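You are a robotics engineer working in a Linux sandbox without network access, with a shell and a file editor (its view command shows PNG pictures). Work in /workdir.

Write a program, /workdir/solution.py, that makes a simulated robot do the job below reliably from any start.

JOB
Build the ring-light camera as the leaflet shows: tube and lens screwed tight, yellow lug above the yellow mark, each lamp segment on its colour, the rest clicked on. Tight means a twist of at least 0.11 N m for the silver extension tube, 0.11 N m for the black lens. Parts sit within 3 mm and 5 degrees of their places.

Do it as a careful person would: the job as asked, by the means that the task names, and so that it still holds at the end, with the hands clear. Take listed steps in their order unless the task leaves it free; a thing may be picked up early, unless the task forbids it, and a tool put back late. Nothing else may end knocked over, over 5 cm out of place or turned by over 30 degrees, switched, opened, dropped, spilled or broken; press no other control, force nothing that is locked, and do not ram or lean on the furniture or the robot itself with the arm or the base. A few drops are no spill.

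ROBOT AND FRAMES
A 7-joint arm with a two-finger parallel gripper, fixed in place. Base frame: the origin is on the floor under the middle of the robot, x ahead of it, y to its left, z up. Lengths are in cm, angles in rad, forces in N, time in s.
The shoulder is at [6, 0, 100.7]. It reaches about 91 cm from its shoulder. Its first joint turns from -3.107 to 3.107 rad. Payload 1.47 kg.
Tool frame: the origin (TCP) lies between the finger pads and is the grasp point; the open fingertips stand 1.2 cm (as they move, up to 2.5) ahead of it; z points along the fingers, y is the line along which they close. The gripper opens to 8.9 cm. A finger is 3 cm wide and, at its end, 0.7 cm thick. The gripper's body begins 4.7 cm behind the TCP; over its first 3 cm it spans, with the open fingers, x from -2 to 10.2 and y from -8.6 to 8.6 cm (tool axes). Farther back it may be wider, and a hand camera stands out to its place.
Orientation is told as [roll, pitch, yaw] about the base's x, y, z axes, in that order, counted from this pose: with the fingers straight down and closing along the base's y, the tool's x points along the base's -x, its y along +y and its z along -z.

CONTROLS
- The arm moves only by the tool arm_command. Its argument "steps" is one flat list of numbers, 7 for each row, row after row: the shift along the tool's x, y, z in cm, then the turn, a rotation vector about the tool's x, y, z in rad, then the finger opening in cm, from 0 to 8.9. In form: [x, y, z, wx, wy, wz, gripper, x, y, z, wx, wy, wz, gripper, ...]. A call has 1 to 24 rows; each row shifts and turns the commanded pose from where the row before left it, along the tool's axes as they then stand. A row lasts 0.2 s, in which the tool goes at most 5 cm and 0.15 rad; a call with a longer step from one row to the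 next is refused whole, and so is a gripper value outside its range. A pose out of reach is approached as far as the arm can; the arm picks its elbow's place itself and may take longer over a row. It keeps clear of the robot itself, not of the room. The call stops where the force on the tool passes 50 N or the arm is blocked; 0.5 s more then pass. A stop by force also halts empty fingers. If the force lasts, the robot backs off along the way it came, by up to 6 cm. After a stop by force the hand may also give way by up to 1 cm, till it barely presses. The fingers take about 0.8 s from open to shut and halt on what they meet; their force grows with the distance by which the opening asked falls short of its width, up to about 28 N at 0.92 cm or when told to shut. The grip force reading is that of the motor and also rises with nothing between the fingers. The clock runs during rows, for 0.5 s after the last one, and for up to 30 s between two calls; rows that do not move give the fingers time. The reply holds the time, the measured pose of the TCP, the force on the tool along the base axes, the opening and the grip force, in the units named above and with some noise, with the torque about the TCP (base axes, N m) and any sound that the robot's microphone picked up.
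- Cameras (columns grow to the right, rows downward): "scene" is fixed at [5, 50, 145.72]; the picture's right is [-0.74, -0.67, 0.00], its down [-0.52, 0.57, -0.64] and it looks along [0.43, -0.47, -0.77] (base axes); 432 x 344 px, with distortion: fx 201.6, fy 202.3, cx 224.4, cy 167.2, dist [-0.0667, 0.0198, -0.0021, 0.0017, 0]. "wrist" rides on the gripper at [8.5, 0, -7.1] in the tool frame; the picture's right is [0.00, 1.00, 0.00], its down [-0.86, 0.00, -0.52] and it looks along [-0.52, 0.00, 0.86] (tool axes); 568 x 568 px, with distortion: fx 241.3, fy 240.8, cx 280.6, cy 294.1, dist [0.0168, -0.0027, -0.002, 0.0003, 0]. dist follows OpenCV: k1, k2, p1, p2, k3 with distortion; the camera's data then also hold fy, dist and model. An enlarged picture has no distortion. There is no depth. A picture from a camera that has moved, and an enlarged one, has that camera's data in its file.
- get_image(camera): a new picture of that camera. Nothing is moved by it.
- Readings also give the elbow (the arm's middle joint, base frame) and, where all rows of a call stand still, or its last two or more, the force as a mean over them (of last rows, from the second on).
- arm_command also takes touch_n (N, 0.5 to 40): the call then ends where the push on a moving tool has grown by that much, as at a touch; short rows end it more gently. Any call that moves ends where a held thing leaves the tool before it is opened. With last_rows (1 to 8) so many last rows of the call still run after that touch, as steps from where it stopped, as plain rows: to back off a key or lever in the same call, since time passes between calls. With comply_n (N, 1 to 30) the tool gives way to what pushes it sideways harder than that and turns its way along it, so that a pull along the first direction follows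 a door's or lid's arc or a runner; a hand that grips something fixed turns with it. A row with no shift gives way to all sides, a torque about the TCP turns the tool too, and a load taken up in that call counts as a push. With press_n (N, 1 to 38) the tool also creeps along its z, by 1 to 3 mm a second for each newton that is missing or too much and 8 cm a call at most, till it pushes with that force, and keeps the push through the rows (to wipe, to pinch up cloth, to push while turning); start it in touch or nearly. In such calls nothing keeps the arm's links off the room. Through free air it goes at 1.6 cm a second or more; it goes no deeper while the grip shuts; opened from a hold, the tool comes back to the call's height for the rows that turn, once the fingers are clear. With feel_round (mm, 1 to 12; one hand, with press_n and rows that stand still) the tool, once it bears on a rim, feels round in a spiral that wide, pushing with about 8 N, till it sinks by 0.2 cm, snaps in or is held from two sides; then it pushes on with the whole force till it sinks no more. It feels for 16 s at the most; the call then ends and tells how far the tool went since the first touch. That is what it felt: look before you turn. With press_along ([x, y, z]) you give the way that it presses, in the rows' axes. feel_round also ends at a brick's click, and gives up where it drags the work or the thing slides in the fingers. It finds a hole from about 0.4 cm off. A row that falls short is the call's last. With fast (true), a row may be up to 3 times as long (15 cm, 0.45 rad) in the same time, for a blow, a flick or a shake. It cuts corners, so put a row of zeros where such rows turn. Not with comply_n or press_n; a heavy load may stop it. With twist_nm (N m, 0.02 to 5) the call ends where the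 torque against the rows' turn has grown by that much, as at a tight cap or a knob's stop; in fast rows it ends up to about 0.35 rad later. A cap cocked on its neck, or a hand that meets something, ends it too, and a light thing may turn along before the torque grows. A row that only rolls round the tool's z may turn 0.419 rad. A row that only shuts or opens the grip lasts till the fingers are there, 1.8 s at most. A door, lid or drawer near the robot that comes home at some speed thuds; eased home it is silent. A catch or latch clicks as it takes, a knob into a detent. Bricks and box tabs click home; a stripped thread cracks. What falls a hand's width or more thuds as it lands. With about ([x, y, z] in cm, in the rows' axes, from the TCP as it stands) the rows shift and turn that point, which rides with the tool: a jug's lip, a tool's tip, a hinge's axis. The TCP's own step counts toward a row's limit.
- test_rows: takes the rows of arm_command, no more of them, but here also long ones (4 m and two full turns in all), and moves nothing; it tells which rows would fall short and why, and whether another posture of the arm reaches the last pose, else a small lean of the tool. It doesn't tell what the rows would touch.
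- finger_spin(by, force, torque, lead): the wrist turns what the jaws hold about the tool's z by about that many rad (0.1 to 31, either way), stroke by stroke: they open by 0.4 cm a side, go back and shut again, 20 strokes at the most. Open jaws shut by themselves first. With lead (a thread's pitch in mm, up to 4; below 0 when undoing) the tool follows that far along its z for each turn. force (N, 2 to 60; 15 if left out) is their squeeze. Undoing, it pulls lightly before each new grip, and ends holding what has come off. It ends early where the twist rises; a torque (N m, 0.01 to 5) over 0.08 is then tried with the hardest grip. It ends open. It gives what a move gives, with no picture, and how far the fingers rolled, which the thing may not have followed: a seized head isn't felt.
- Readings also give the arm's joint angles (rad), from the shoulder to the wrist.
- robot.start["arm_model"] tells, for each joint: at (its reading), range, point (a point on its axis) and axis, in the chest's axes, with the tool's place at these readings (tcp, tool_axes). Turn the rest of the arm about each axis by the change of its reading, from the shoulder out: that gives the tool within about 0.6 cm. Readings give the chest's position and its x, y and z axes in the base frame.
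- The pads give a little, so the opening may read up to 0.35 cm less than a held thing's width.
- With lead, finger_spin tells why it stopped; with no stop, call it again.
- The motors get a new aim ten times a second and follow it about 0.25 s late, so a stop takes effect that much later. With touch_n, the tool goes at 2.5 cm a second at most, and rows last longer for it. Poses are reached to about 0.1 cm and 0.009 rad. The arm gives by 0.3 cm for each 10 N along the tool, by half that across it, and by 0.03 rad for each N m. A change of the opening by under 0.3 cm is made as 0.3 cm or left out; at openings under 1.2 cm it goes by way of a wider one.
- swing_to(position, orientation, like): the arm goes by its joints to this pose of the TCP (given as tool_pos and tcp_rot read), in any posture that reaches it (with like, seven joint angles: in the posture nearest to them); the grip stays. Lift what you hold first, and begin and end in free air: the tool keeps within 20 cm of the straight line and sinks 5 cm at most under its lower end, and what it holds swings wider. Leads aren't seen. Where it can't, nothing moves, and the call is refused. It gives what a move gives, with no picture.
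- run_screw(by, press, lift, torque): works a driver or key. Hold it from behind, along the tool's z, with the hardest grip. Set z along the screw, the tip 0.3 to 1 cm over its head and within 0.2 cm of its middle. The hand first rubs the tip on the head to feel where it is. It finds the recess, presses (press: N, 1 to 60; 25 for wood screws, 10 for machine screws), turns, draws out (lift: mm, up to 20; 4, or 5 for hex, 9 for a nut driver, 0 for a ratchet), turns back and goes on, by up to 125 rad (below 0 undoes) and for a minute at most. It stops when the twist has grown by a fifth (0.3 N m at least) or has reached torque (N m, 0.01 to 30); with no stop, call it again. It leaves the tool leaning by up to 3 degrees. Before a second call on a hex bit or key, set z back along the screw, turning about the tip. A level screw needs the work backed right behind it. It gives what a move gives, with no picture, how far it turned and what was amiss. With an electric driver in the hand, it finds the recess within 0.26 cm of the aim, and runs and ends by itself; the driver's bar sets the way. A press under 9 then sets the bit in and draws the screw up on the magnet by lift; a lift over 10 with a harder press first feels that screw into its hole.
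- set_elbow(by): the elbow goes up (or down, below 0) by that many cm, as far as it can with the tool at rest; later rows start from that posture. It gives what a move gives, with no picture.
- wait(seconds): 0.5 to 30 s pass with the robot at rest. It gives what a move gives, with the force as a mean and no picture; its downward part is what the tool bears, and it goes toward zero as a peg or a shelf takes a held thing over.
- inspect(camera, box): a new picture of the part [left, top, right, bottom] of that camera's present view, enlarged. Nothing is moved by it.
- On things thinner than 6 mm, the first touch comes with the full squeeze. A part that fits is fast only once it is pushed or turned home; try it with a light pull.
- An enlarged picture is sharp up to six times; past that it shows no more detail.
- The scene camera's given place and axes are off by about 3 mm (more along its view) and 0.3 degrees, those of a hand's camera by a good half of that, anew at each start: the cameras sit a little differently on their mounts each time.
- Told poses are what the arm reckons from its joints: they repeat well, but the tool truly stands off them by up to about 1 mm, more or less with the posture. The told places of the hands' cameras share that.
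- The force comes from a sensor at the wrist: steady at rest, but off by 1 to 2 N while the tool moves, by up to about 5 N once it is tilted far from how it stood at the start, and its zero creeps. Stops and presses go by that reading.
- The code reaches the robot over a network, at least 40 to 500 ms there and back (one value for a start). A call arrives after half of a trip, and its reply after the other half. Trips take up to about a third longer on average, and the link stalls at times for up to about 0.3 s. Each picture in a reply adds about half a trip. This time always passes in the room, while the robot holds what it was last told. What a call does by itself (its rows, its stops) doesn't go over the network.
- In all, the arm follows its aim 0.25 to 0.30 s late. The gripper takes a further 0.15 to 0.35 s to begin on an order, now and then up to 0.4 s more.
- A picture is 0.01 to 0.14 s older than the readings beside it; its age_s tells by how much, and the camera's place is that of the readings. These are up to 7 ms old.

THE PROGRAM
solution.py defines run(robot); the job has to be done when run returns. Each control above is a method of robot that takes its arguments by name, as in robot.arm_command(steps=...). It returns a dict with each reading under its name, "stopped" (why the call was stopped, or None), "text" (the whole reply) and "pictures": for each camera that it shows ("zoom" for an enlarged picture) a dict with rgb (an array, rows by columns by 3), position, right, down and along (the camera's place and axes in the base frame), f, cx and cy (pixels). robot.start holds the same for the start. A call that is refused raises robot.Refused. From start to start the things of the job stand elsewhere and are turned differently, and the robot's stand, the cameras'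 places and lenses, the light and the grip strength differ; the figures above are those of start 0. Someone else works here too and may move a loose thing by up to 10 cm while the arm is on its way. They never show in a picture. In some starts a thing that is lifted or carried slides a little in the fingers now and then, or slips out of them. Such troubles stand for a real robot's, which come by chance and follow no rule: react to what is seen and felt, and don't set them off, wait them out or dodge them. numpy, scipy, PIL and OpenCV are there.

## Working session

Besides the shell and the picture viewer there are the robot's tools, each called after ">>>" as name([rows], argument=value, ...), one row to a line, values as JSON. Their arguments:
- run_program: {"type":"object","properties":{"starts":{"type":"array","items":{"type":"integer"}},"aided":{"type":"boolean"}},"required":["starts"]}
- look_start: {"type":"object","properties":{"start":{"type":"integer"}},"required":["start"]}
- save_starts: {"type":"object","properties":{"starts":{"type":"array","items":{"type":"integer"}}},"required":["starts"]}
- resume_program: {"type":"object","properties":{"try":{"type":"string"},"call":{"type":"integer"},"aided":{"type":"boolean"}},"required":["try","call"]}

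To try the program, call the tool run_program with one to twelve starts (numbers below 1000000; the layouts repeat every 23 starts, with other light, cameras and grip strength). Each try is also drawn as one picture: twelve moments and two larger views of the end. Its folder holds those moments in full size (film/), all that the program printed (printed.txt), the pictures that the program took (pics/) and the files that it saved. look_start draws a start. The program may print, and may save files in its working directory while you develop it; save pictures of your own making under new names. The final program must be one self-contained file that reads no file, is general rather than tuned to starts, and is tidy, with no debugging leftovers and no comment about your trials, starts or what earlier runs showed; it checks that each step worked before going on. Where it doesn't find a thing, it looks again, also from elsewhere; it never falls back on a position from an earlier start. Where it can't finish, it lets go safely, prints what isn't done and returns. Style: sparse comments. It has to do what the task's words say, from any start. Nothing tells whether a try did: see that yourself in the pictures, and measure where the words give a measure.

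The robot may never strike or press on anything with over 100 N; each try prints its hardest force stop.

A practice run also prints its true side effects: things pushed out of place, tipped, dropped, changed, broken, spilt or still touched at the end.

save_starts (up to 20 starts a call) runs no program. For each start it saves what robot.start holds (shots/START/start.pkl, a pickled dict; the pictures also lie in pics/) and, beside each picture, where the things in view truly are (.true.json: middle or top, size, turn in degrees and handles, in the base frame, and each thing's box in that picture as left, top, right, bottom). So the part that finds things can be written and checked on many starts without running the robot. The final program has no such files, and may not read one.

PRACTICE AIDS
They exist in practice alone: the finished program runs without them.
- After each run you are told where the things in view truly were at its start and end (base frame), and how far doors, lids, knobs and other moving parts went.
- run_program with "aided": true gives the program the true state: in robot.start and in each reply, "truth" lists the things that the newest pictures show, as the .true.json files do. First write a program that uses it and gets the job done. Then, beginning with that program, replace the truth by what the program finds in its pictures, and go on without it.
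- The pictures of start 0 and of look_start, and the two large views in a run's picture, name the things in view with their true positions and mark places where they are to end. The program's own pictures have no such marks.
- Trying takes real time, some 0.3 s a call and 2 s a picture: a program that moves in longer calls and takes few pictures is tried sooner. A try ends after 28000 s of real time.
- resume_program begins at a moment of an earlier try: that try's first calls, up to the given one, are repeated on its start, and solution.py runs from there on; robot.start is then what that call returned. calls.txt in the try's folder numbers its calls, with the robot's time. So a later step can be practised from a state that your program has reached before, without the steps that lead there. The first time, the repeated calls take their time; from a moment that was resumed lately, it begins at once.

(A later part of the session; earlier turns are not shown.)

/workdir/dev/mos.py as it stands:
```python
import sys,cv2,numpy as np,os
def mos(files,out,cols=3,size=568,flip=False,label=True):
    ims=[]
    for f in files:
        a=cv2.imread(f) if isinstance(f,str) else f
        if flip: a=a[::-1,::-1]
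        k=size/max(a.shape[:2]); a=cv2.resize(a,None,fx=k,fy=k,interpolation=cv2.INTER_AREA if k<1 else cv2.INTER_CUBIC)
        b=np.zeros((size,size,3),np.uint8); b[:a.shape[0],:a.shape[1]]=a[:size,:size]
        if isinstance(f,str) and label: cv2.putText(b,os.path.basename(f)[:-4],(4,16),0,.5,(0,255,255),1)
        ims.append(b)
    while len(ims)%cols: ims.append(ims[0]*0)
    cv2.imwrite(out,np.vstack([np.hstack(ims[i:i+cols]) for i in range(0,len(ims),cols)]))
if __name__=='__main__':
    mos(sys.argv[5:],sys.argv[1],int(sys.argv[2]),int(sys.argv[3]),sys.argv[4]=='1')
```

```bash
cd /workdir && ls . src dev runs | head -120 && cat src/a_geometry.py src/b_shapes.py src/c_parts.py
```

```text
.:
dev
old
pics
runs
shots
solution.py
src
start0

dev:
a.png
b.png
c.png
common.py
dims.py
e1.py
e10.py
e11.py
e12.py
e2.py
e3.py
e4.py
e5.py
e6.py
e7.py
e8.py
e9.py
exp2.py
exp_arm.py
hand.py
layouts.py
lib0.py
logmos.py
mos.py
stats.py
t1.py
t2.py
t3.py
t4.py

runs:
002_start1
004_start21
005_start21
006_start21
007_start21
008_start21
009_start21
010_start21
011_start21
012_start21
013_start21
014_start21
015_start21
016_start21
017_start21
018_start21
019_start21
020_start7
021_start23
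022_start23
022_start24
022_start25
023_start26
023_start29
023_start30
023_start34
023_start36
023_start38
023_start42
023_start43
023_start45
024_start21

src:
a_geometry.py
b_shapes.py
c_parts.py
d_fit.py
e_arm.py
from collections import namedtuple
from functools import cached_property, lru_cache
from itertools import permutations

import cv2
import numpy as np
from scipy.spatial.transform import Rotation

PI = np.pi
UP = np.array([0.0, 0.0, 1.0])
DOWNWARD = np.diag([-1.0, 1.0, -1.0])


# ---------------------------------------------------------------- geometry (cm, rad)

def rotation(vector):
    return cv2.Rodrigues(np.array(vector, float))[0]


def rotvec(matrix):
    return Rotation.from_matrix(matrix).as_rotvec()


def frame(place=(0, 0, 0), axes=None):
    out = np.eye(4)
    out[:3, 3] = place
    if axes is not None:
        out[:3, :3] = axes
    return out


def flat(x, y, z, yaw=0.0):
    return frame((x, y, z), rotation((0, 0, yaw)))


def inverse(pose):
    return frame(-pose[:3, :3].T @ pose[:3, 3], pose[:3, :3].T)


def carry(pose, points):
    return np.asarray(points, float) @ pose[:3, :3].T + pose[:3, 3]


def shifted(pose, by):
    return frame(pose[:3, 3] + by, pose[:3, :3])


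def nudged(pose, six, pivot=(0, 0, 0)):
    """Shift and turn a pose in its own axes, about a pivot of its own."""
    turn = rotation(six[3:])
    return pose @ frame(np.asarray(six[:3]) + pivot - turn @ pivot, turn)


def wrap(angle, period=2 * PI):
    return (angle + period / 2) % period - period / 2


def yaw_of(pose):
    return np.arctan2(pose[1, 0], pose[0, 0])


def tilt_of(pose):
    return np.arccos(np.clip(pose[2, 2], -1, 1))


def length(vector):
    return np.linalg.norm(vector, axis=-1)


def unit(vector):
    return vector / np.maximum(length(vector), 1e-9)[..., None]


def level(angle):
    return np.array([np.cos(angle), np.sin(angle), 0.0])


# ---------------------------------------------------------------- shapes

def spread(size):
    count = max(3, int(size / 0.16))
    return (np.arange(count) + 0.5) / count


def line(start, end):
    """An edge is rows of a point and the tangent there."""
    start, end = np.array(start, float), np.array(end, float)
    points = start + spread(length(end - start))[:, None] * (end - start)
    return np.hstack([points, np.tile(unit(end - start), (len(points), 1))])


def arc(r, z, x=0.0, first=-PI, last=PI):
    a = first + spread(max(r, 0.8) * (last - first)) * (last - first)
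    return np.stack([x + r * np.cos(a), r * np.sin(a), 0 * a + z, -np.sin(a), np.cos(a), 0 * a], 1)


def rectangle(x0, x1, y0, y1, z):
    corners = [(x0, y0, z), (x1, y0, z), (x1, y1, z), (x0, y1, z)]
    return [line(corners[i - 1], corners[i]) for i in range(4)]


def sector(inner, outer, first, last, z, x=0.0):
    ends = [line((x, 0, z) + inner * level(a), (x, 0, z) + outer * level(a)) for a in (first, last)]
    return [arc(inner, z, x, first, last), arc(outer, z, x, first, last)] + ends


class Box:
    def __init__(self, x0, x1, y0, y1, z0=-9.0, z1=9.0):
        self.low, self.high = np.sort([[x0, y0, z0], [x1, y1, z1]], axis=0)

    def gap(self, points):
        """Signed distance, below zero inside."""
        out = np.maximum(self.low - points, points - self.high)
        return length(np.maximum(out, 0)) + np.minimum(out.max(-1), 0)

    def rim(self, z):
        return rectangle(self.low[0], self.high[0], self.low[1], self.high[1], z)


class Ring:
    def __init__(self, inner, outer, z0=-9.0, z1=9.0, x=0.0, half_angle=None):
        self.inner, self.outer, self.x, self.half_angle = inner, outer, x, half_angle
        self.low, self.high = np.array([x - outer, -outer, z0]), np.array([x + outer, outer, z1])

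    def gap(self, points):
        x, y, z = points[..., 0] - self.x, points[..., 1], points[..., 2]
        r = np.hypot(x, y)
        side = np.maximum(r - self.outer, self.inner - r) if self.inner else r - self.outer
        if self.half_angle:
            side = np.maximum(side, np.abs(y) * np.cos(self.half_angle) - x * np.sin(self.half_angle))
        tall = np.maximum(self.low[2] - z, z - self.high[2])
        return np.hypot(np.maximum(side, 0), np.maximum(tall, 0)) + np.minimum(np.maximum(side, tall), 0)

    def rim(self, z):
        if self.half_angle:
            return sector(self.inner, self.outer, -self.half_angle, self.half_angle, z, self.x)
        return [arc(self.outer, z, self.x)]


class Shape:
    """Solids for sight lines and clearance; edges and barrels (radius, from z, to z) for fitting."""

    def __init__(self, solids, edges=(), barrels=()):
        self.solids, self.barrels = solids, barrels
        self.edges = np.vstack([np.zeros((0, 6)), *edges])
        self.skin = np.vstack([
            edge[::3, :3] for solid in solids
            for z in np.linspace(solid.low[2], solid.high[2], 2 + int((solid.high - solid.low)[2] / 2.5))
            for edge in solid.rim(z)])
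        self.low, self.high = self.skin.min(0), self.skin.max(0)
        self.height, self.radius = self.high[2], length(self.skin[:, :2]).max()

    def gap(self, points):
        return np.min([solid.gap(points) for solid in self.solids], 0)

    def contains(self, points):
        inside = ((points > self.low) & (points < self.high)).all(-1)
        inside[inside] = self.gap(points[inside]) < -0.012
        return inside

    def outline(self, eye):
        rows = [self.edges]
        away, towards = np.hypot(eye[0], eye[1]), np.arctan2(eye[1], eye[0])
        for r, z0, z1 in self.barrels:
            if away > 1.5 * r:
                for a in (towards + np.arccos(r / away), towards - np.arccos(r / away)):
                    rows.append(line(r * level(a) + z0 * UP, r * level(a) + z1 * UP))
        return np.vstack(rows)


# ---------------------------------------------------------------- the kit; a part's origin is the middle of its foot

TABLE = 74.0
POST_X = 7.8
ARC_X, ARC_HALF = -3.93, np.radians(41.6)
POCKETS = np.radians([45, 135, 225, 315])
PATCH_HALF = np.radians(25.2)

BASE = Shape(
    [Box(-10, 10, -6, 6, 0, 1.5), Box(-9.9, 9.9, -5.9, 5.9, 0, 1.6), Box(-2.3, 2.3, -2.3, 2.3, 1.5, 2.6),
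     Ring(0.42, 1, 1.5, 2.8, POST_X), Ring(0.42, 1, 1.5, 2.8, -POST_X)],
    rectangle(-9.97, 9.97, -5.97, 5.97, 1.54) + rectangle(6.3, 9.3, -4.9, -2.3, 1.61)
    + rectangle(-2.3, 2.3, -2.3, 2.3, 1.6) + rectangle(-2.3, 2.3, -2.3, 2.3, 2.6)
    + [arc(r, 2.8, x) for r in (0.525, 1.0) for x in (POST_X, -POST_X)])
CAMERA = Shape(
    [Box(-2, 2, -2, 2, 0, 3.6), Ring(0, 1.65, 3.5, 4.4)],
    rectangle(-2, 2, -2, 2, 3.6) + rectangle(-2, 2, -2, 2, 0.08) + [arc(1.65, 4.4), arc(1.365, 4.4)]
    + [line((x, y, 0.2), (x, y, 3.5)) for x in (-2, 2) for y in (-2, 2)])
TUBE = Shape(
    [Ring(1.285, 1.65, 0.4, 2.4), Ring(1.05, 1.25, 0, 0.5)],
    [arc(1.65, 2.4), arc(1.365, 2.4), arc(1.65, 0.42)])
LENS = Shape(
    [Ring(0, 1.93, 0.45, 4.4), Ring(0, 1.8, 4.3, 4.6), Ring(0, 1.25, 0, 0.5)],
    [arc(1.45, 4.61), arc(1.95, 0.48), arc(1.88, 4.56), arc(1.975, 2.15)], [(1.95, 3.7, 4.3)])
FILTER = Shape([Ring(0, 2.3, 0, 1.2)], [arc(2.3, 1.2), arc(1.645, 1.2), arc(2.3, 0.0)], [(2.3, 0.1, 1.1)])
PILLAR = Shape(
    [Ring(0, 0.8, 1.1, 10.9), Ring(0, 0.4, 0, 12.1), Ring(0, 0.18, 12, 12.4)],
    [arc(0.8, 10.9), arc(0.18, 12.4), arc(0.8, 1.1)], [(0.8, 1.3, 10.7)])
HOLDER = Shape([Box(-4.5, 4.5, -1.8, 1.8, 0, 0.4), Ring(0, 0.9, 0.3, 1.8, 2.5), Ring(0, 0.9, 0.3, 1.8, -2.5)],
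               rectangle(-4.5, 4.5, -1.8, 1.8, 0.4))
HOUSING = Shape(
    [Ring(2.7, 6.28, 0, 0.4), Ring(5.7, 5.95, 0.3, 0.9), Ring(2.7, 2.92, 0.3, 0.9),
     Box(6.4, 9.2, -1.3, 1.3, 0, 1.2), Box(-9.2, -6.4, -1.3, 1.3, 0, 1.2),
     Box(6, 6.5, -1.3, 1.3, 0, 0.42), Box(-6.5, -6, -1.3, 1.3, 0, 0.42)],
    [edge for a in POCKETS for edge in sector(3.6, 5.0, a - PATCH_HALF, a + PATCH_HALF, 0.41)]
    + [arc(6.285, 0.0), arc(6.285, 0.4), arc(2.695, 0.0), arc(2.695, 0.9), arc(0.465, 1.2, POST_X)]
    + rectangle(6.4, 9.2, -1.3, 1.3, 1.19) + rectangle(-9.2, -6.4, -1.3, 1.3, 1.19))
SEGMENT = Shape(
    [Ring(3.07, 5.54, 0, 1.0, ARC_X, ARC_HALF)],
    sector(3.07, 5.54, -ARC_HALF, ARC_HALF, 1.0, ARC_X) + sector(3.07, 5.54, -ARC_HALF, ARC_HALF, 0.07, ARC_X))
DIFFUSER = Shape(
    [Ring(2.69, 6.28, 0.66, 1.7), Ring(6.0, 6.28, 0, 0.7)],
    [arc(6.285, 1.7), arc(2.69, 1.7), arc(6.285, 0.0), arc(2.69, 0.66)])

# Where the fingers close, where the camera's side points, and the band of heights that the pads cover.
Grip = namedtuple("Grip", "x y heading width low high")

# A way of lying on the bench: its paints from above, their height, the turn after which they repeat, its grips.
Rest = namedtuple("Rest", "paints height period grips")


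def round_grips(width, low, high, count=24):
    return [Grip(0, 0, a, width, low, high) for a in np.arange(count) * 2 * PI / count]


def wall_grips(middle, width, low, high, degrees, x=0.0):
    return [Grip(x + middle * np.cos(a), middle * np.sin(a), a + side, width, low, high)
            for a in np.radians(degrees) for side in (-PI / 2, PI / 2)]


class Part:
    def __init__(self, name, shape, rest):
        self.name, self.shape, self.rest = name, shape, rest
        self.pose = None
        self.support = None


def lamp_segment(colour):
    return Part(f"{colour} lamp segment", SEGMENT, Rest(
        {colour: [Ring(3.07, 5.54, x=ARC_X, half_angle=ARC_HALF)]}, 0.9, 2 * PI,
        wall_grips(4.11, 2.87, 0.35, 1.0, [0, -12, 12], ARC_X)))


class Kit:
    def __init__(self):
        self.base = Part("base", BASE, Rest(
            {"grey": [Box(-10, 10, -6, 6)], "yellow": [Box(6.3, 9.3, -4.9, -2.3)], "dark": [Box(-2.3, 2.3, -2.3, 2.3)]},
            1.7, 2 * PI, round_grips(4.6, 1.8, 2.6, 4)))
        self.camera = Part("camera", CAMERA, Rest(
            {"blue": [Box(-2.1, 2.1, -2.1, 2.1)], "any": [Ring(0, 1.8)], "dark": [Ring(0, 1.1)]},
            3.9, PI / 2, round_grips(4.0, 1.5, 3.6, 4)))
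        self.tube = Part("extension tube", TUBE, Rest(
            {"grey": [Ring(0, 1.65)], "any": [Ring(0, 1.3)], "dark": [Ring(0, 0.9)]},
            2.4, 0, round_grips(3.3, 0.8, 2.4)))
        self.lens = Part("lens", LENS, Rest({"black": [Ring(0, 1.95)]}, 4.0, 0, round_grips(3.9, 1.8, 4.3)))
        self.filter = Part("filter", FILTER, Rest(
            {"yellow": [Ring(0, 2.3)], "dark": [Ring(0, 1.65)]}, 1.2, 0, round_grips(4.6, 0.2, 1.2)))
        self.holder = Part("pillar holder", HOLDER, Rest({"pale": [Box(-4.5, 4.5, -1.8, 1.8)]}, 0.4, PI, []))
        self.pillars = [Part(f"{which} pillar", PILLAR, Rest({}, 10.9, 0, round_grips(1.6, 7.2, 10.2)))
                        for which in ("first", "second")]
        self.housing = Part("ring housing", HOUSING, Rest(
            {"dark": [Ring(2.7, 6.28), Box(-9.2, -6, -1.3, 1.3)], "any": [Ring(3.4, 5.2)],
             "yellow": [Box(6.3, 9.2, -1.3, 1.3)]},
            0.9, 2 * PI, wall_grips(4.26, 4.0, 0.16, 0.9, [a + b for a in range(40, 141, 10) for b in (0, 180)])))
        self.segments = {colour: lamp_segment(colour) for colour in ("white", "blue", "red", "green")}
        self.diffuser = Part("diffuser", DIFFUSER, Rest(
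            {"white": [Ring(0, 6.28)], "any": [Ring(0, 2.7)], "mat": [Ring(0, 1.8)]},
            1.6, 0, wall_grips(4.26, 4.0, 0.5, 1.7, range(0, 360, 15))))
        self.parts = [self.base, self.camera, self.tube, self.lens, self.filter, self.holder, *self.pillars,
                      self.housing, *self.segments.values(), self.diffuser]
```

```bash
cd /workdir && cat src/d_fit.py src/e_arm.py
```

```text
# ---------------------------------------------------------------- pictures

SIGHT_STEPS = np.concatenate([np.arange(0.06, 1.5, 0.1), np.arange(1.5, 16, 0.3), np.arange(16, 60, 0.6)])
MAT_COLOUR = np.array([81, 116, 93], np.float32)

# Ranges of red less green and of blue less green (as shares of the brightness), and of the brightness.
PAINTS = {
    "mat": (-0.36, -0.2, -0.27, -0.11, 45, 136),
    "green": (-0.7, -0.17, -0.6, -0.11, 130, 999),
    "grey": (-0.18, 0.12, -0.12, 0.12, 65, 999),
    "pale": (-0.12, 0.12, -0.12, 0.12, 85, 185),
    "white": (-0.11, 0.11, -0.11, 0.11, 160, 999),
    "dark": (-9, 9, -9, 9, -99, 68),
    "black": (-9, 9, -9, 9, -99, 45),
    "blue": (-9, 0.05, 0.16, 9, 50, 999),
    "red": (0.22, 9, -0.2, 0.2, 70, 999),
    "yellow": (-0.05, 0.35, -9, -0.2, 50, 999),
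}


def sample(image, uv):
    """Bilinear values at any array of pixel places."""
    flat_uv = uv.reshape(-1, 2).astype(np.float32)
    count = len(flat_uv)
    out = cv2.remap(image, np.resize(flat_uv, (count // 512 + 1, 512, 2)), None, cv2.INTER_LINEAR)
    return out.reshape(-1, *image.shape[2:])[:count].reshape(*uv.shape[:-1], *image.shape[2:])


def between(value, low, high, softness):
    return np.clip(np.minimum(value - low, high - value) / softness + 0.5, 0, 1)


class View:
    """An undistorted picture, with the pose of its camera and the bodies that may hide things in it."""

    def __init__(self, picture, pose, blockers=()):
        self.rgb = picture["rgb"].astype(np.float32)
        self.f, self.middle = picture["f"], np.array([picture["cx"], picture["cy"]])
        self.pose, self.blockers = pose, list(blockers)
        self.slopes = {}

    def project(self, points):
        local = carry(inverse(self.pose), points)
        return self.f * local[..., :2] / np.maximum(local[..., 2:], 0.1) + self.middle

    def scale_at(self, point):
        return self.f / max(carry(inverse(self.pose), point)[2], 1.0)

    def frames(self, uv, border=4):
        return ((uv >= border) & (uv < np.array(self.rgb.shape[1::-1]) - border)).all(-1)

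    def sees(self, points, bodies=()):
        to_eye = self.pose[:3, 3] - points
        shares = np.minimum(SIGHT_STEPS / length(to_eye)[:, None], 1)
        rays = points[:, None] + to_eye[:, None] * shares[..., None]
        clear = self.frames(self.project(points))
        for shape, pose in [*self.blockers, *bodies]:
            clear[clear] = ~shape.contains(carry(inverse(pose), rays[clear])).any(1)
        return clear

    @cached_property
    def balanced(self):
        """The picture with light and colour cast evened out against the green mat."""
        rgb = cv2.GaussianBlur(self.rgb, (0, 0), max(0.7, 0.1 * self.f / (self.pose[2, 3] - TABLE)))
        r, g, b = cv2.split(rgb)
        mat = (g > 1.15 * r) & (g > 1.12 * b) & (g > 40)
        if mat.mean() < 0.02:
            return rgb
        rgb *= MAT_COLOUR / np.median(rgb[mat], 0)
        light = cv2.blur(mat * (rgb[..., 1] / MAT_COLOUR[1] - 1), (121, 121))
        return rgb / (1 + light / (cv2.blur(mat.astype(np.float32), (121, 121)) + 0.1))[..., None]

    @cached_property
    def paints(self):
        r, g, b = cv2.split(self.balanced)
        bright = self.balanced.max(2)
        redness, blueness = (r - g) / (bright + 8), (b - g) / (bright + 8)
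        return {name: between(redness, *limits[:2], 0.06) * between(blueness, *limits[2:4], 0.06)
                * between(bright, *limits[4:], 20) for name, limits in PAINTS.items()}

    def edge_strength(self, uv, normal, blur):
        """Colour slope across an edge, less what runs along it."""
        blur = 2 ** (round(2 * np.log2(max(blur, 1.0))) / 2)
        if blur not in self.slopes:
            soft = cv2.GaussianBlur(self.rgb, (0, 0), blur)
            self.slopes[blur] = [cv2.Sobel(soft, cv2.CV_32F, i, 1 - i, scale=blur / 8) for i in (1, 0)]
        gx, gy = (sample(slope, uv) for slope in self.slopes[blur])
        nx, ny = normal[..., :1].astype(np.float32), normal[..., 1:].astype(np.float32)
        return np.maximum(length(gx * nx + gy * ny) - 1.5 * length(gx * ny - gy * nx), 0)

    def edges_of(self, shape, pose):
        rows = shape.outline(carry(inverse(pose), self.pose[:3, 3]))
        return rows[self.sees(carry(pose, rows[:, :3]), [(shape, pose)])]

    def trace(self, rows, pose):
        uv = self.project(carry(pose, rows[:, :3]))
        tangent = unit(self.project(carry(pose, rows[:, :3] + 0.01 * rows[:, 3:])) - uv)
        return uv, tangent[:, ::-1] * [1, -1]

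    def nearest_edges(self, uv, normal, reach):
        """How far along each normal the likeliest edge lies; NaN where there is none."""
        step = max(0.5, reach / 10)
        offsets = np.arange(-int(2 * reach / step) - 2, int(2 * reach / step) + 3) * step
        strength = self.edge_strength(uv[:, None] + offsets[:, None] * normal[:, None], normal[:, None], reach / 4)
        before, here, after = strength[:, :-2], strength[:, 1:-1], strength[:, 2:]
        peak = (here > before) & (here >= after) & (here > 1.3)
        merit = peak * here / (here + 8) * np.exp(-0.5 * (offsets[1:-1] / reach) ** 2)
        best = np.arange(len(uv)), merit.argmax(1)
        bend = np.minimum(before[best] + after[best] - 2 * here[best], -1e-6)
        found = offsets[1:-1][best[1]] + step * 0.5 * (before[best] - after[best]) / bend
        return np.where(merit[best] > 0, found, np.nan), here[best]


# ---------------------------------------------------------------- finding parts by their paints

CELL = 0.3


def ground_grid(middle, half, z, cell=CELL):
    steps = np.arange(-round(half / cell), round(half / cell) + 1) * cell
    x, y = np.meshgrid(middle[0] + steps, middle[1] + steps)
    return np.stack([x, y, np.full_like(x, z)], -1)


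class Overhead:
    """Several views laid over one square of the bench."""

    def __init__(self, views, middle, half):
        self.views, self.middle, self.half = views, middle, half
        coarse, size = ground_grid(middle, half, TABLE + 2, half / 30), len(ground_grid(middle, half, 0))
        seen = [view.sees(coarse.reshape(-1, 3)).reshape(coarse.shape[:2]) for view in views]
        self.weights = [cv2.resize(mask.astype(np.float32), (size, size)) ** 4 + 1e-3 for mask in seen]

    def layers(self, paint, height):
        grid = ground_grid(self.middle, self.half, TABLE + height)
        return [sample(view.paints[paint], view.project(grid)) for view in self.views]

    def search(self, rest):
        """The likeliest pose of a thing with these paints and the mat around it, and how well it matches."""
        names = [name for name in rest.paints if name != "any"]
        maps = [np.average(self.layers(name, rest.height), 0, self.weights) for name in names + ["mat"]]
        size = max(length(np.maximum(-solid.low, solid.high)[:2]) for each in rest.paints.values() for solid in each)
        grid, patch = ground_grid(self.middle, self.half, TABLE), ground_grid((0, 0), size + 1.5, 0)
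        best = (np.eye(4), -1.0)
        for yaw in np.arange(0, rest.period or 0.01, np.radians(7.5)):
            local = carry(flat(0, 0, 0, -yaw), patch)
            gaps = {name: np.min([solid.gap(local) for solid in solids], 0) for name, solids in rest.paints.items()}
            outside = np.min(list(gaps.values()), 0)
            painted = np.select([gap < 0 for gap in gaps.values()][::-1], list(gaps)[::-1], "")
            masks = [painted == name for name in names] + [(outside > 0.3) & (outside < 1.3)]
            shares = [cv2.filter2D(layer, -1, mask / mask.sum(), borderType=cv2.BORDER_CONSTANT)
                      for layer, mask in zip(maps, masks)]
            score = np.prod(np.maximum(shares[:-1], 0), 0) ** (1 / len(names)) * shares[-1]
            if score.max() > best[1]:
                best = flat(*grid.reshape(-1, 3)[score.argmax()], yaw), score.max()
        return best


# ---------------------------------------------------------------- fitting edges

def robust_step(jacobian, offsets, strength, reach, value, slack):
    """One Gauss-Newton step; slack is how far each unknown is expected to lie from zero."""
    found = ~np.isnan(offsets)
    jacobian, offsets, strength = jacobian[found], offsets[found], strength[found]
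    weight = strength / (strength + 5) / (1 + (2 * offsets / reach) ** 2) / reach ** 2
    normal = jacobian.T @ (jacobian * weight[:, None]) + np.diag(slack ** -2.0)
    return value + np.linalg.solve(normal, jacobian.T @ (weight * offsets) - value / slack ** 2)


def fit_edges(views, shape, pose_in, slack, reach):
    """Find the values for which pose_in(view, values) meets the edges, and the share of the outline that does."""
    slack, values = np.maximum(slack, 1e-6), np.zeros(len(slack))
    widest = reach * views[0].scale_at(carry(pose_in(views[0], values), shape.height / 2 * UP))
    for turn, pixels in enumerate([*np.geomspace(max(widest, 2.5), 1.5, 8), 1.5]):
        if turn % 5 == 0:
            seen = [view.edges_of(shape, pose_in(view, values)) for view in views]
            if sum(map(len, seen)) < 12:
                return values, 0.0
        terms = []
        for view, rows in zip(views, seen):
            uv, normal = view.trace(rows, pose_in(view, values))
            moved = [view.project(carry(pose_in(view, values + step), rows[:, :3]))
                     for step in 1e-4 * np.eye(len(slack))]
            terms.append((((moved - uv) * normal).sum(2).T * 1e4, *view.nearest_edges(uv, normal, pixels)))
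        jacobian, offsets, strength = (np.concatenate(term) for term in zip(*terms))
        values = robust_step(jacobian, offsets, strength, pixels, values, slack)
    return values, float(np.mean(np.abs(np.nan_to_num(offsets, nan=9)) < 1.3))


def refine(views, shape, pose, slack, reach=0.2):
    pivot = shape.height / 2 * UP
    six, share = fit_edges(views, shape, lambda view, values: nudged(pose, values, pivot), slack, reach)
    return nudged(pose, six, pivot), share


def mount_error(views, shape, pose):
    """How the camera sits off its told place, from views of one part from several sides."""
    def pose_in(view, values):
        return view.pose @ inverse(nudged(view.pose, values[6:])) @ nudged(pose, values[:6])

    values, share = fit_edges(views, shape, pose_in, [0.5, 0.5, 0, 0, 0, 0.05] + [0.3] * 3 + [0.006] * 3, 0.5)
    return nudged(np.eye(4), values[6:]), nudged(pose, values[:6]), share


# ---------------------------------------------------------------- the arm

SHOULDER = np.array([6.0, 0.0, 100.7])
LINKS = np.array([[0, 0, 0], [0, 0, 0], [0, 0, 0], [5.25, 0, 29.3], [-7.75, 0, 34.25], [0, 0, 0], [-7.6, 0, 0]])
HAND_LENGTH = 24.68
UPPER_ARM, FOREARM, WRIST_OFFSET = length(LINKS[[3, 4, 6]])
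JOINT_STIFFNESS = np.array([1500, 1500, 1000, 1000, 1000, 800, 800]) * 100.0
STILL = np.zeros(6)


def posture(tool):
    """Elbow-up joint angles for a tool pose, and the reach that is left over."""
    z = tool[:3, 2]
    upper_bend, fore_bend = np.arctan2(np.abs(LINKS[3:5, 0]), LINKS[3:5, 2])
    fore = unit((tool[:3, 3] - SHOULDER) * [1, 1, 0])
    for _ in range(3):
        out = unit(fore - (fore @ z) * z)
        wrist = tool[:3, 3] - HAND_LENGTH * z - WRIST_OFFSET * out - SHOULDER
        span = np.clip(length(wrist), 8, UPPER_ARM + FOREARM - 1e-3)
        q1 = np.arctan2(wrist[1], wrist[0])
        q2 = (np.arctan2(np.hypot(*wrist[:2]), wrist[2]) - upper_bend
              - np.arccos((span ** 2 + UPPER_ARM ** 2 - FOREARM ** 2) / (2 * span * UPPER_ARM)))
        q4 = np.arccos((span ** 2 - UPPER_ARM ** 2 - FOREARM ** 2) / (2 * UPPER_ARM * FOREARM)) + upper_bend + fore_bend
        fore = np.array([np.cos(q1) * np.sin(q2 + q4), np.sin(q1) * np.sin(q2 + q4), np.cos(q2 + q4)])
    elbow_axis, wrist_axis = np.array([-np.sin(q1), np.cos(q1), 0]), unit(np.cross(fore, z))
    q5 = np.arctan2(np.cross(elbow_axis, wrist_axis) @ fore, elbow_axis @ wrist_axis)
    q7 = np.arctan2(-out @ tool[:3, 1], out @ tool[:3, 0])
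    return np.array([q1, q2, 0, q4, q5, np.arccos(fore @ z), q7]), UPPER_ARM + FOREARM - length(wrist)


def joint_frames(angles):
    """The frames of the seven joints, then that of the tool."""
    frames, pose = [], frame(SHOULDER)
    for i, (link, angle) in enumerate(zip(LINKS, angles)):
        pose = pose @ frame(link, rotation(angle * np.eye(3)[2 - i % 2]))
        frames.append(pose)
    return frames + [pose @ flat(0, 0, HAND_LENGTH, PI)]


def compliance(angles):
    """How the tool gives (cm, rad) under a load (N, N cm) at the TCP, in base axes."""
    *joints, tool = joint_frames(angles)
    axes = np.array([joint[:3, 2 - i % 2] for i, joint in enumerate(joints)])
    jacobian = np.hstack([np.cross(axes, [tool[:3, 3] - joint[:3, 3] for joint in joints]), axes]).T
    give = np.diag([0.015] * 3 + [0.0003] * 3)
    give[:3, :3] += 0.015 * np.outer(tool[:3, 2], tool[:3, 2])
    return give + jacobian / JOINT_STIFFNESS @ jacobian.T


def fingertip(opening):
    """How far the fingertips stand ahead of the TCP."""
    return np.sqrt(5.5 ** 2 - (opening / 2 - 0.9) ** 2) - 3.0


@lru_cache(maxsize=64)
def hand_shape(opening, with_camera=True):
    tip, half = fingertip(opening), opening / 2
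    boxes = [Box(-2.3, 3, -5.3, 5.3, -8, -4.5), Box(-5.8, 3.8, -5.2, 5.2, -20, -7.9)]
    for side in (-1, 1):
        boxes += [Box(-1.55, 1.55, side * (half - 0.03), side * (half + 0.75), tip - 1.2, tip + 0.03),
                  Box(-1.55, 1.55, side * (half - 0.03), side * (half + 1.45), tip - 4.4, tip - 1.05),
                  Box(-1.6, 1.6, side * min(half, 3), side * (half + 3), -5, tip - 3.9),
                  Box(-0.8, 0.8, side * half, side * (5.4 + 0.72 * half), -9, tip - 5.3)]
    return Shape(boxes + [Box(3, 10.7, -1.3, 1.3, -13, -6.4)] * with_camera)


def tool_axes(heading, lean=0.0):
    """Fingers down, the camera's side towards the heading, the fingers leaning that way too."""
    return rotation((0, 0, heading + PI)) @ DOWNWARD @ rotation((0, lean, 0))


class Trouble(Exception):
    pass


class Arm:
    def __init__(self, robot):
        self.robot = robot
        self.grip = 8.9
        self.sounds = []
        self.rest_load = np.zeros(6)
        self.read(robot.start)

    def read(self, reply):
        self.reply = reply
        self.pose = frame(reply["tool_pos"], Rotation.from_euler("xyz", reply["tcp_rot"]).as_matrix() @ DOWNWARD)
        self.angles = np.array(reply["joint angles"])
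        self.opening = reply["opening"]
        force = reply.get("mean force", reply["force"])
        self.load = np.r_[force, 100 * np.array(reply["wrist_torque"])] - self.rest_load
        if reply.get("heard"):
            self.sounds.append(str(reply["heard"]))
        return reply

    def rows(self, rows, **options):
        steps = [float(value) for row in rows for value in (*row, self.grip)]
        return self.read(self.robot.arm_command(steps=steps, **options))

    def tare(self):
        self.rows([STILL] * 3)
        self.rest_load, self.load = self.rest_load + self.load, np.zeros(6)

    def fingers(self, opening):
        self.grip = opening
        self.rows([STILL] * 2)

    def swing(self, goal):
        self.read(self.robot.swing_to(
            position=goal[:3, 3].tolist(), like=posture(goal)[0].tolist(),
            orientation=Rotation.from_matrix(goal[:3, :3] @ DOWNWARD).as_euler("xyz").tolist()))

    def way_to(self, goal):
        """Shift and turn to the goal, in base axes."""
        return np.r_[goal[:3, 3] - self.pose[:3, 3], rotvec(goal[:3, :3] @ self.pose[:3, :3].T)]

    def step(self, way, pace=2.5, rest=0, **options):
        shift, turn = self.pose[:3, :3].T @ way[:3], self.pose[:3, :3].T @ way[3:]
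        count = int(np.clip(np.ceil(max(length(shift) / pace, length(turn) / 0.1)), 1, 24 - rest))
        rows = [np.r_[rotation(-turn * i / count) @ shift, turn] / count for i in range(count)]
        return self.rows(rows + [STILL] * rest, **options)

    def glide(self, goal, **options):
        return self.step(self.way_to(goal), **options)

    def rise(self, height, **options):
        return self.step(np.r_[height * UP, 0, 0, 0], **options)

    def trim(self, goal, point=(0, 0, 0), within=0.06, tries=4):
        """Bring a point that rides with the tool over its place; the joints move in steps, so try aims close by."""
        dither = np.random.default_rng(0)
        aim, wanted = np.zeros(6), []
        for attempt in range(tries):
            way = self.way_to(goal)
            miss = carry(goal, point) - carry(self.pose, point)
            if length(miss[:2]) < within * (1 + attempt / 12) and abs(miss[2]) < 0.12 and length(way[3:]) < 0.009:
                return
            wanted.append(aim + way)
            new = np.mean(wanted, 0) + (attempt > 0) * dither.uniform(-1, 1, 6) * [0.02, 0.02, 0.07, 0.003, 0.003, 0]
            self.step(new - aim)
            aim = new

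    def bear(self, force, point, advance=0.0):
        """Push straight down on a point (base frame), cancelling the sideways spring of the arm."""
        wanted = np.r_[force * UP, np.cross(point - self.pose[:3, 3], force * UP)]
        way = compliance(self.angles) @ (self.load - wanted)
        self.step(way - np.r_[advance * UP, 0, 0, 0], pace=0.2, rest=3)
```

```bash
cd /workdir && cat dev/exp2.py dev/common.py dev/t4.py && cat dev/e12.py && cat dev/logmos.py
```

```text
import pickle
X=np.array([0.023,0.024,0.144,.0014,.0058,-.0034])
MOUNT=frame((8.5,0,-7.07),np.array([[0,1,0],[-0.856,0,-0.517],[-0.517,0,0.856]]).T)
LOG=[];D=np.radians
B=flat(52.62,.667,74,np.radians(-89.21))
np.set_printoptions(precision=3,suppress=True)
def say(s,tag):
    r=s.reply
    skip=('t:','tool_pos','tcp_rot','force:','wrist_torque','opening','gripper_force','joint','elbow','chest','mean force')
    print(tag,r['tool_pos'],r['tcp_rot'],'W',s.load.round(1).tolist(),'op',r['opening'],*[l[:22] if l.startswith('stopped in row') else l for l in r['text'].split('\n') if not l.startswith(skip)])
def fingers_shape(w):
    t=fingertip(w)
    return Shape([Box(-1.55,1.55,w/2-.03,w/2+.8,t-6,t+.03),Box(-1.55,1.55,-w/2-.8,-w/2+.03,t-6,t+.03)])
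def zoom(s,P,size,tag=''):
    l=carry(inverse(s.pose@MOUNT),P);u,v=241*l[:2]/l[2]+[280.6,294.1];h=int(np.clip(size*241/l[2],47,283));u=int(np.clip(u,h,568-h));v=int(np.clip(v,h,568-h))
    z=s.robot.inspect(camera='wrist',box=[u-h,v-h,u+h,v+h])['pictures']['zoom']
    LOG.append(dict(tag=tag,pic=z,pose=s.pose,opening=s.opening));pickle.dump(LOG,open('log.pkl','wb'))
    return View(z,nudged(frame(z['position'],np.stack([z['right'],z['down'],z['along']],1)),X),[(fingers_shape(s.opening),s.pose)])
def at(p,h,lean=0): return frame(p,tool_axes(h,lean))
def pick(a,shape,pose,off,heading,width,depth,pre=None,H=97):
    p=carry(pose,[*off,depth+fingertip(width)]);T=at(p,heading)
    a.rise(max(H,a.pose[2,3])-a.pose[2,3]);a.swing(shifted(T,(H-T[2,3])*UP));a.grip=pre or width+1.6
    a.glide(shifted(T,2*UP));a.glide(T,pace=.7);a.trim(T)
    a.fingers(0);say(a,'shut');hold=inverse(a.pose)@pose;a.rise(H-a.pose[2,3]);a.tare()
    v=zoom(a,carry(a.pose@hold,[0,0,shape.height*.6]),max(shape.radius,shape.height*.45)+1,'held')
    p,q=refine([v],shape,a.pose@hold,np.array([.2,.2,.2,.02,.02,.02]),.2)
    d=inverse(a.pose@hold)@p;print(' in hand',d[:3,3],rotvec(d[:3,:3]),round(q,2))
    return inverse(a.pose)@p
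def over(a,hold,seat,gap,heading=None,H=97):
    T=seat@inverse(hold)
    if heading is not None: T=seat@flat(0,0,0,heading-yaw_of(T))@inverse(hold)
    a.swing(shifted(T,(H-T[2,3])*UP));a.glide(shifted(T,gap*UP));t=a.reply['t'];a.trim(shifted(T,gap*UP),hold[:3,3],.025,12);a.tare()
    print(' over',(a.pose@hold)[:3,3]-seat[:3,3],'trim s',round(a.reply['t']-t,1))
    a.rise(-gap-.5,pace=.12,touch_n=2.5,rest=0);dsay(a,hold,seat,'touch')
def dsay(a,hold,seat,tag): say(a,f'{tag} {((a.pose@hold)[:3,3]-seat[:3,3]).round(2)}')
def press(a,hold,seat,forces):
    for f in forces:
        a.bear(f,seat[:3,3]);dsay(a,hold,seat,f'bear {f}')
def check(a,shape,seat,blk=()):
    a.tare();v=zoom(a,carry(seat,[0,0,shape.height*.6]),max(shape.radius,shape.height*.45)+1.5,'check');v.blockers+=blk
    p,q=refine([v],shape,seat,np.array([.2,.2,.4,.02,.02,.02]),.2)
    print(' check',p[:3,3]-seat[:3,3],p[:3,2],round(q,2))
S_CAM=B@flat(0,0,1.8);S_TUBE=B@flat(0,0,5.8);S_LENS=B@flat(0,0,7.8);S_FIL=B@flat(0,0,11.8)
def s2(a,tag,ref=(0,0,0)): print(tag,(a.pose[:3,3]-ref).round(2).tolist(),a.load.round(0).astype(int).tolist(),a.reply.get('heard',''),(a.reply['stopped'] or '')[:17])
def dsay(a,hold,seat,tag): s2(a,tag,a.pose[:3,3]-((a.pose@hold)[:3,3]-seat[:3,3]))
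def top(a,P,w,heading,forces=(10,18,26),swing=False):
    T=at(np.array(P)+fingertip(w)*UP,heading);a.grip=w
    if swing:a.rise(97-a.pose[2,3]);a.swing(shifted(T,(97-T[2,3])*UP))
    a.glide(shifted(T,.8*UP));a.tare();a.rise(-1.3,pace=.15,touch_n=2.5);s2(a,'top',T[:3,3])
    for f in forces:
        a.bear(f,np.array(P));s2(a,f'top{f}',T[:3,3])
    a.bear(0,np.array(P));a.rise(3)
def turn(a,P,angle,per,lead=0.,**kw):
    n=max(1,int(np.ceil(abs(angle)/per)));T=a.pose
    d=inverse(T)@frame(P)@flat(0,0,-lead*angle/n/2/PI,-angle/n)@frame(-P)@T
    a.rows([np.r_[d[:3,3],rotvec(d[:3,:3])]]*n+[STILL]*2,**kw)
def screw(a,P,w):
    tot=0;z=a.pose[2,3];ref=np.r_[P[:2],z];az=np.arctan2(P[1],P[0]-6)
    for k in range(6):
        y0=a.angles[6]
        while a.angles[6]<2.2:
            turn(a,P,min(2.6,2.5-a.angles[6]),.2,.1,twist_nm=.07);s2(a,'turn',ref)
            if a.reply['stopped']:break
        tot+=a.angles[6]-y0
        if a.reply['stopped']:break
        a.fingers(w+1);T=at([*P[:2],z-tot/2/PI*.1],az+2.6);turn(a,P,-2.6-a.angles[6],.4);T=at(T[:3,3],yaw_of(a.pose));a.trim(T,within=.04,tries=6);a.tare();a.fingers(w+.1);a.fingers(w-.4);s2(a,'shut',ref)
    print('total',tot);a.fingers(0);s2(a,'hard',ref)
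    for i in range(12):
        turn(a,P,.036,.1);s2(a,'fine',ref)
        if a.load[5]>22:break
    a.bear(0,P);a.fingers(w+1.5);s2(a,'open',ref)
import glob,sys,pickle,json,os
sys.path.insert(0,'/workdir/dev')
for f in sorted(glob.glob('/workdir/src/*.py')): exec(compile(open(f).read(),f,'exec'))
from mos import mos
np.set_printoptions(precision=3,suppress=True,linewidth=200)
def told(pic):
    A=np.stack([pic['right'],pic['down'],pic['along']],1);u,_,v=np.linalg.svd(A)
    return frame(pic['position'],u@v)
def draw(view,items,k=1.5,gamma=.7):
    im=(255*(view.rgb[:,:,::-1]/255)**gamma).astype(np.uint8)
    im=cv2.resize(im,None,fx=k,fy=k,interpolation=cv2.INTER_CUBIC)
    for shape,pose in items:
        rows=view.edges_of(shape,pose)
        if not len(rows): continue
        uv,n=view.trace(rows,pose); d,_=view.nearest_edges(uv,n,1.5)
        for p,e in zip(uv,d): cv2.circle(im,tuple(int(x) for x in np.round(((p+.5)*k-.5)*8)),9,(0,255,255) if abs(e)<1.5 else (255,0,255),-1,cv2.LINE_AA,3)
    return im
from common import *
import time
NAMES={'base':'camera base','camera':'blue camera','extension tube':'silver extension tube','lens':'black lens','filter':'brass-rimmed filter','diffuser':'white diffuser ring'}
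def mk(l,X=np.eye(4)): return View(l['pic'],told(l['pic'])@X,[(hand_shape(round(l['opening'],1),False),l['pose'])])
def true_pose(L,name):
    T=L[0]['things']
    if name=='pillar holder':
        ps=[t for t in T if t['name']=='pillar'];c=np.mean([t['centre'] for t in ps],0);return flat(*c[:2],74,np.radians(ps[0]['yaw']))
    t=[t for t in T if t['name']==NAMES.get(name,name)][0];return flat(*t['centre'][:2],74,np.radians(t['yaw']))
if __name__=='__main__':
  print([p.name for p in Kit().parts if p.rest.paints])
  for f in sorted(glob.glob('runs/02[23]_*/log.pkl'))[int(sys.argv[1])::int(sys.argv[2])]:
    L=pickle.load(open(f,'rb'));t=time.time()
    o=Overhead([mk(l) for l in L[:4]],(45,10),75);out=[]
    for p in Kit().parts:
        if not p.rest.paints:continue
        pose,s=o.search(p.rest);T=true_pose(L,p.name)
        e=length(pose[:2,3]-T[:2,3]);a=np.degrees(wrap(yaw_of(pose)-yaw_of(T),p.rest.period)) if p.rest.period else 0
        out.append(f'{s:.2f}'+(f'!{e:.1f}/{a:.0f}' if e>.6 or abs(a)>7 else ''))
    print(f[9:16],*out,round(time.time()-t),flush=True)
import pickle
D=np.radians
def run(robot):
    a=Arm(robot);LOG=[];sc=robot.start['pictures']['scene'];eye=np.array(sc['position'])
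    P=np.array([38,28,112.]);to=np.arctan2(eye[1]-P[1],eye[0]-P[0])
    for h,w in((to,8.9),(to,4),(to,1.6),(to-PI/2,4),(to-PI,4)):
        a.swing(frame(P,tool_axes(h)));a.fingers(w);a.tare()
        d=P+9*UP-eye;u=sc['f']*(d@sc['right'])/(d@sc['along'])+sc['cx'];v=sc['f']*(d@sc['down'])/(d@sc['along'])+sc['cy']
        z=robot.inspect(camera='scene',box=[int(max(u-90,0)),int(max(v-80,0)),int(min(u+90,432)),int(max(v-80,0)+160)])['pictures']['zoom']
        LOG.append(dict(tag='scene',pic=z,pose=a.pose,opening=a.opening))
        if h==to:LOG.append(dict(tag='wrist',pic=robot.inspect(camera='wrist',box=[0,0,568,568])['pictures']['zoom'],pose=a.pose,opening=a.opening))
    pickle.dump(LOG,open('log.pkl','wb'))
import sys,pickle
sys.path.insert(0,'/workdir/dev')
from mos import mos
import numpy as np
L=pickle.load(open(sys.argv[1]+'/log.pkl','rb'))
if len(sys.argv)>2: L=[L[int(i)] for i in sys.argv[2:]]
mos([(255*(l['pic']['rgb'][:,:,::-1]/255)**.7).astype(np.uint8) for l in L],'/tmp/m.png',3,480)
```

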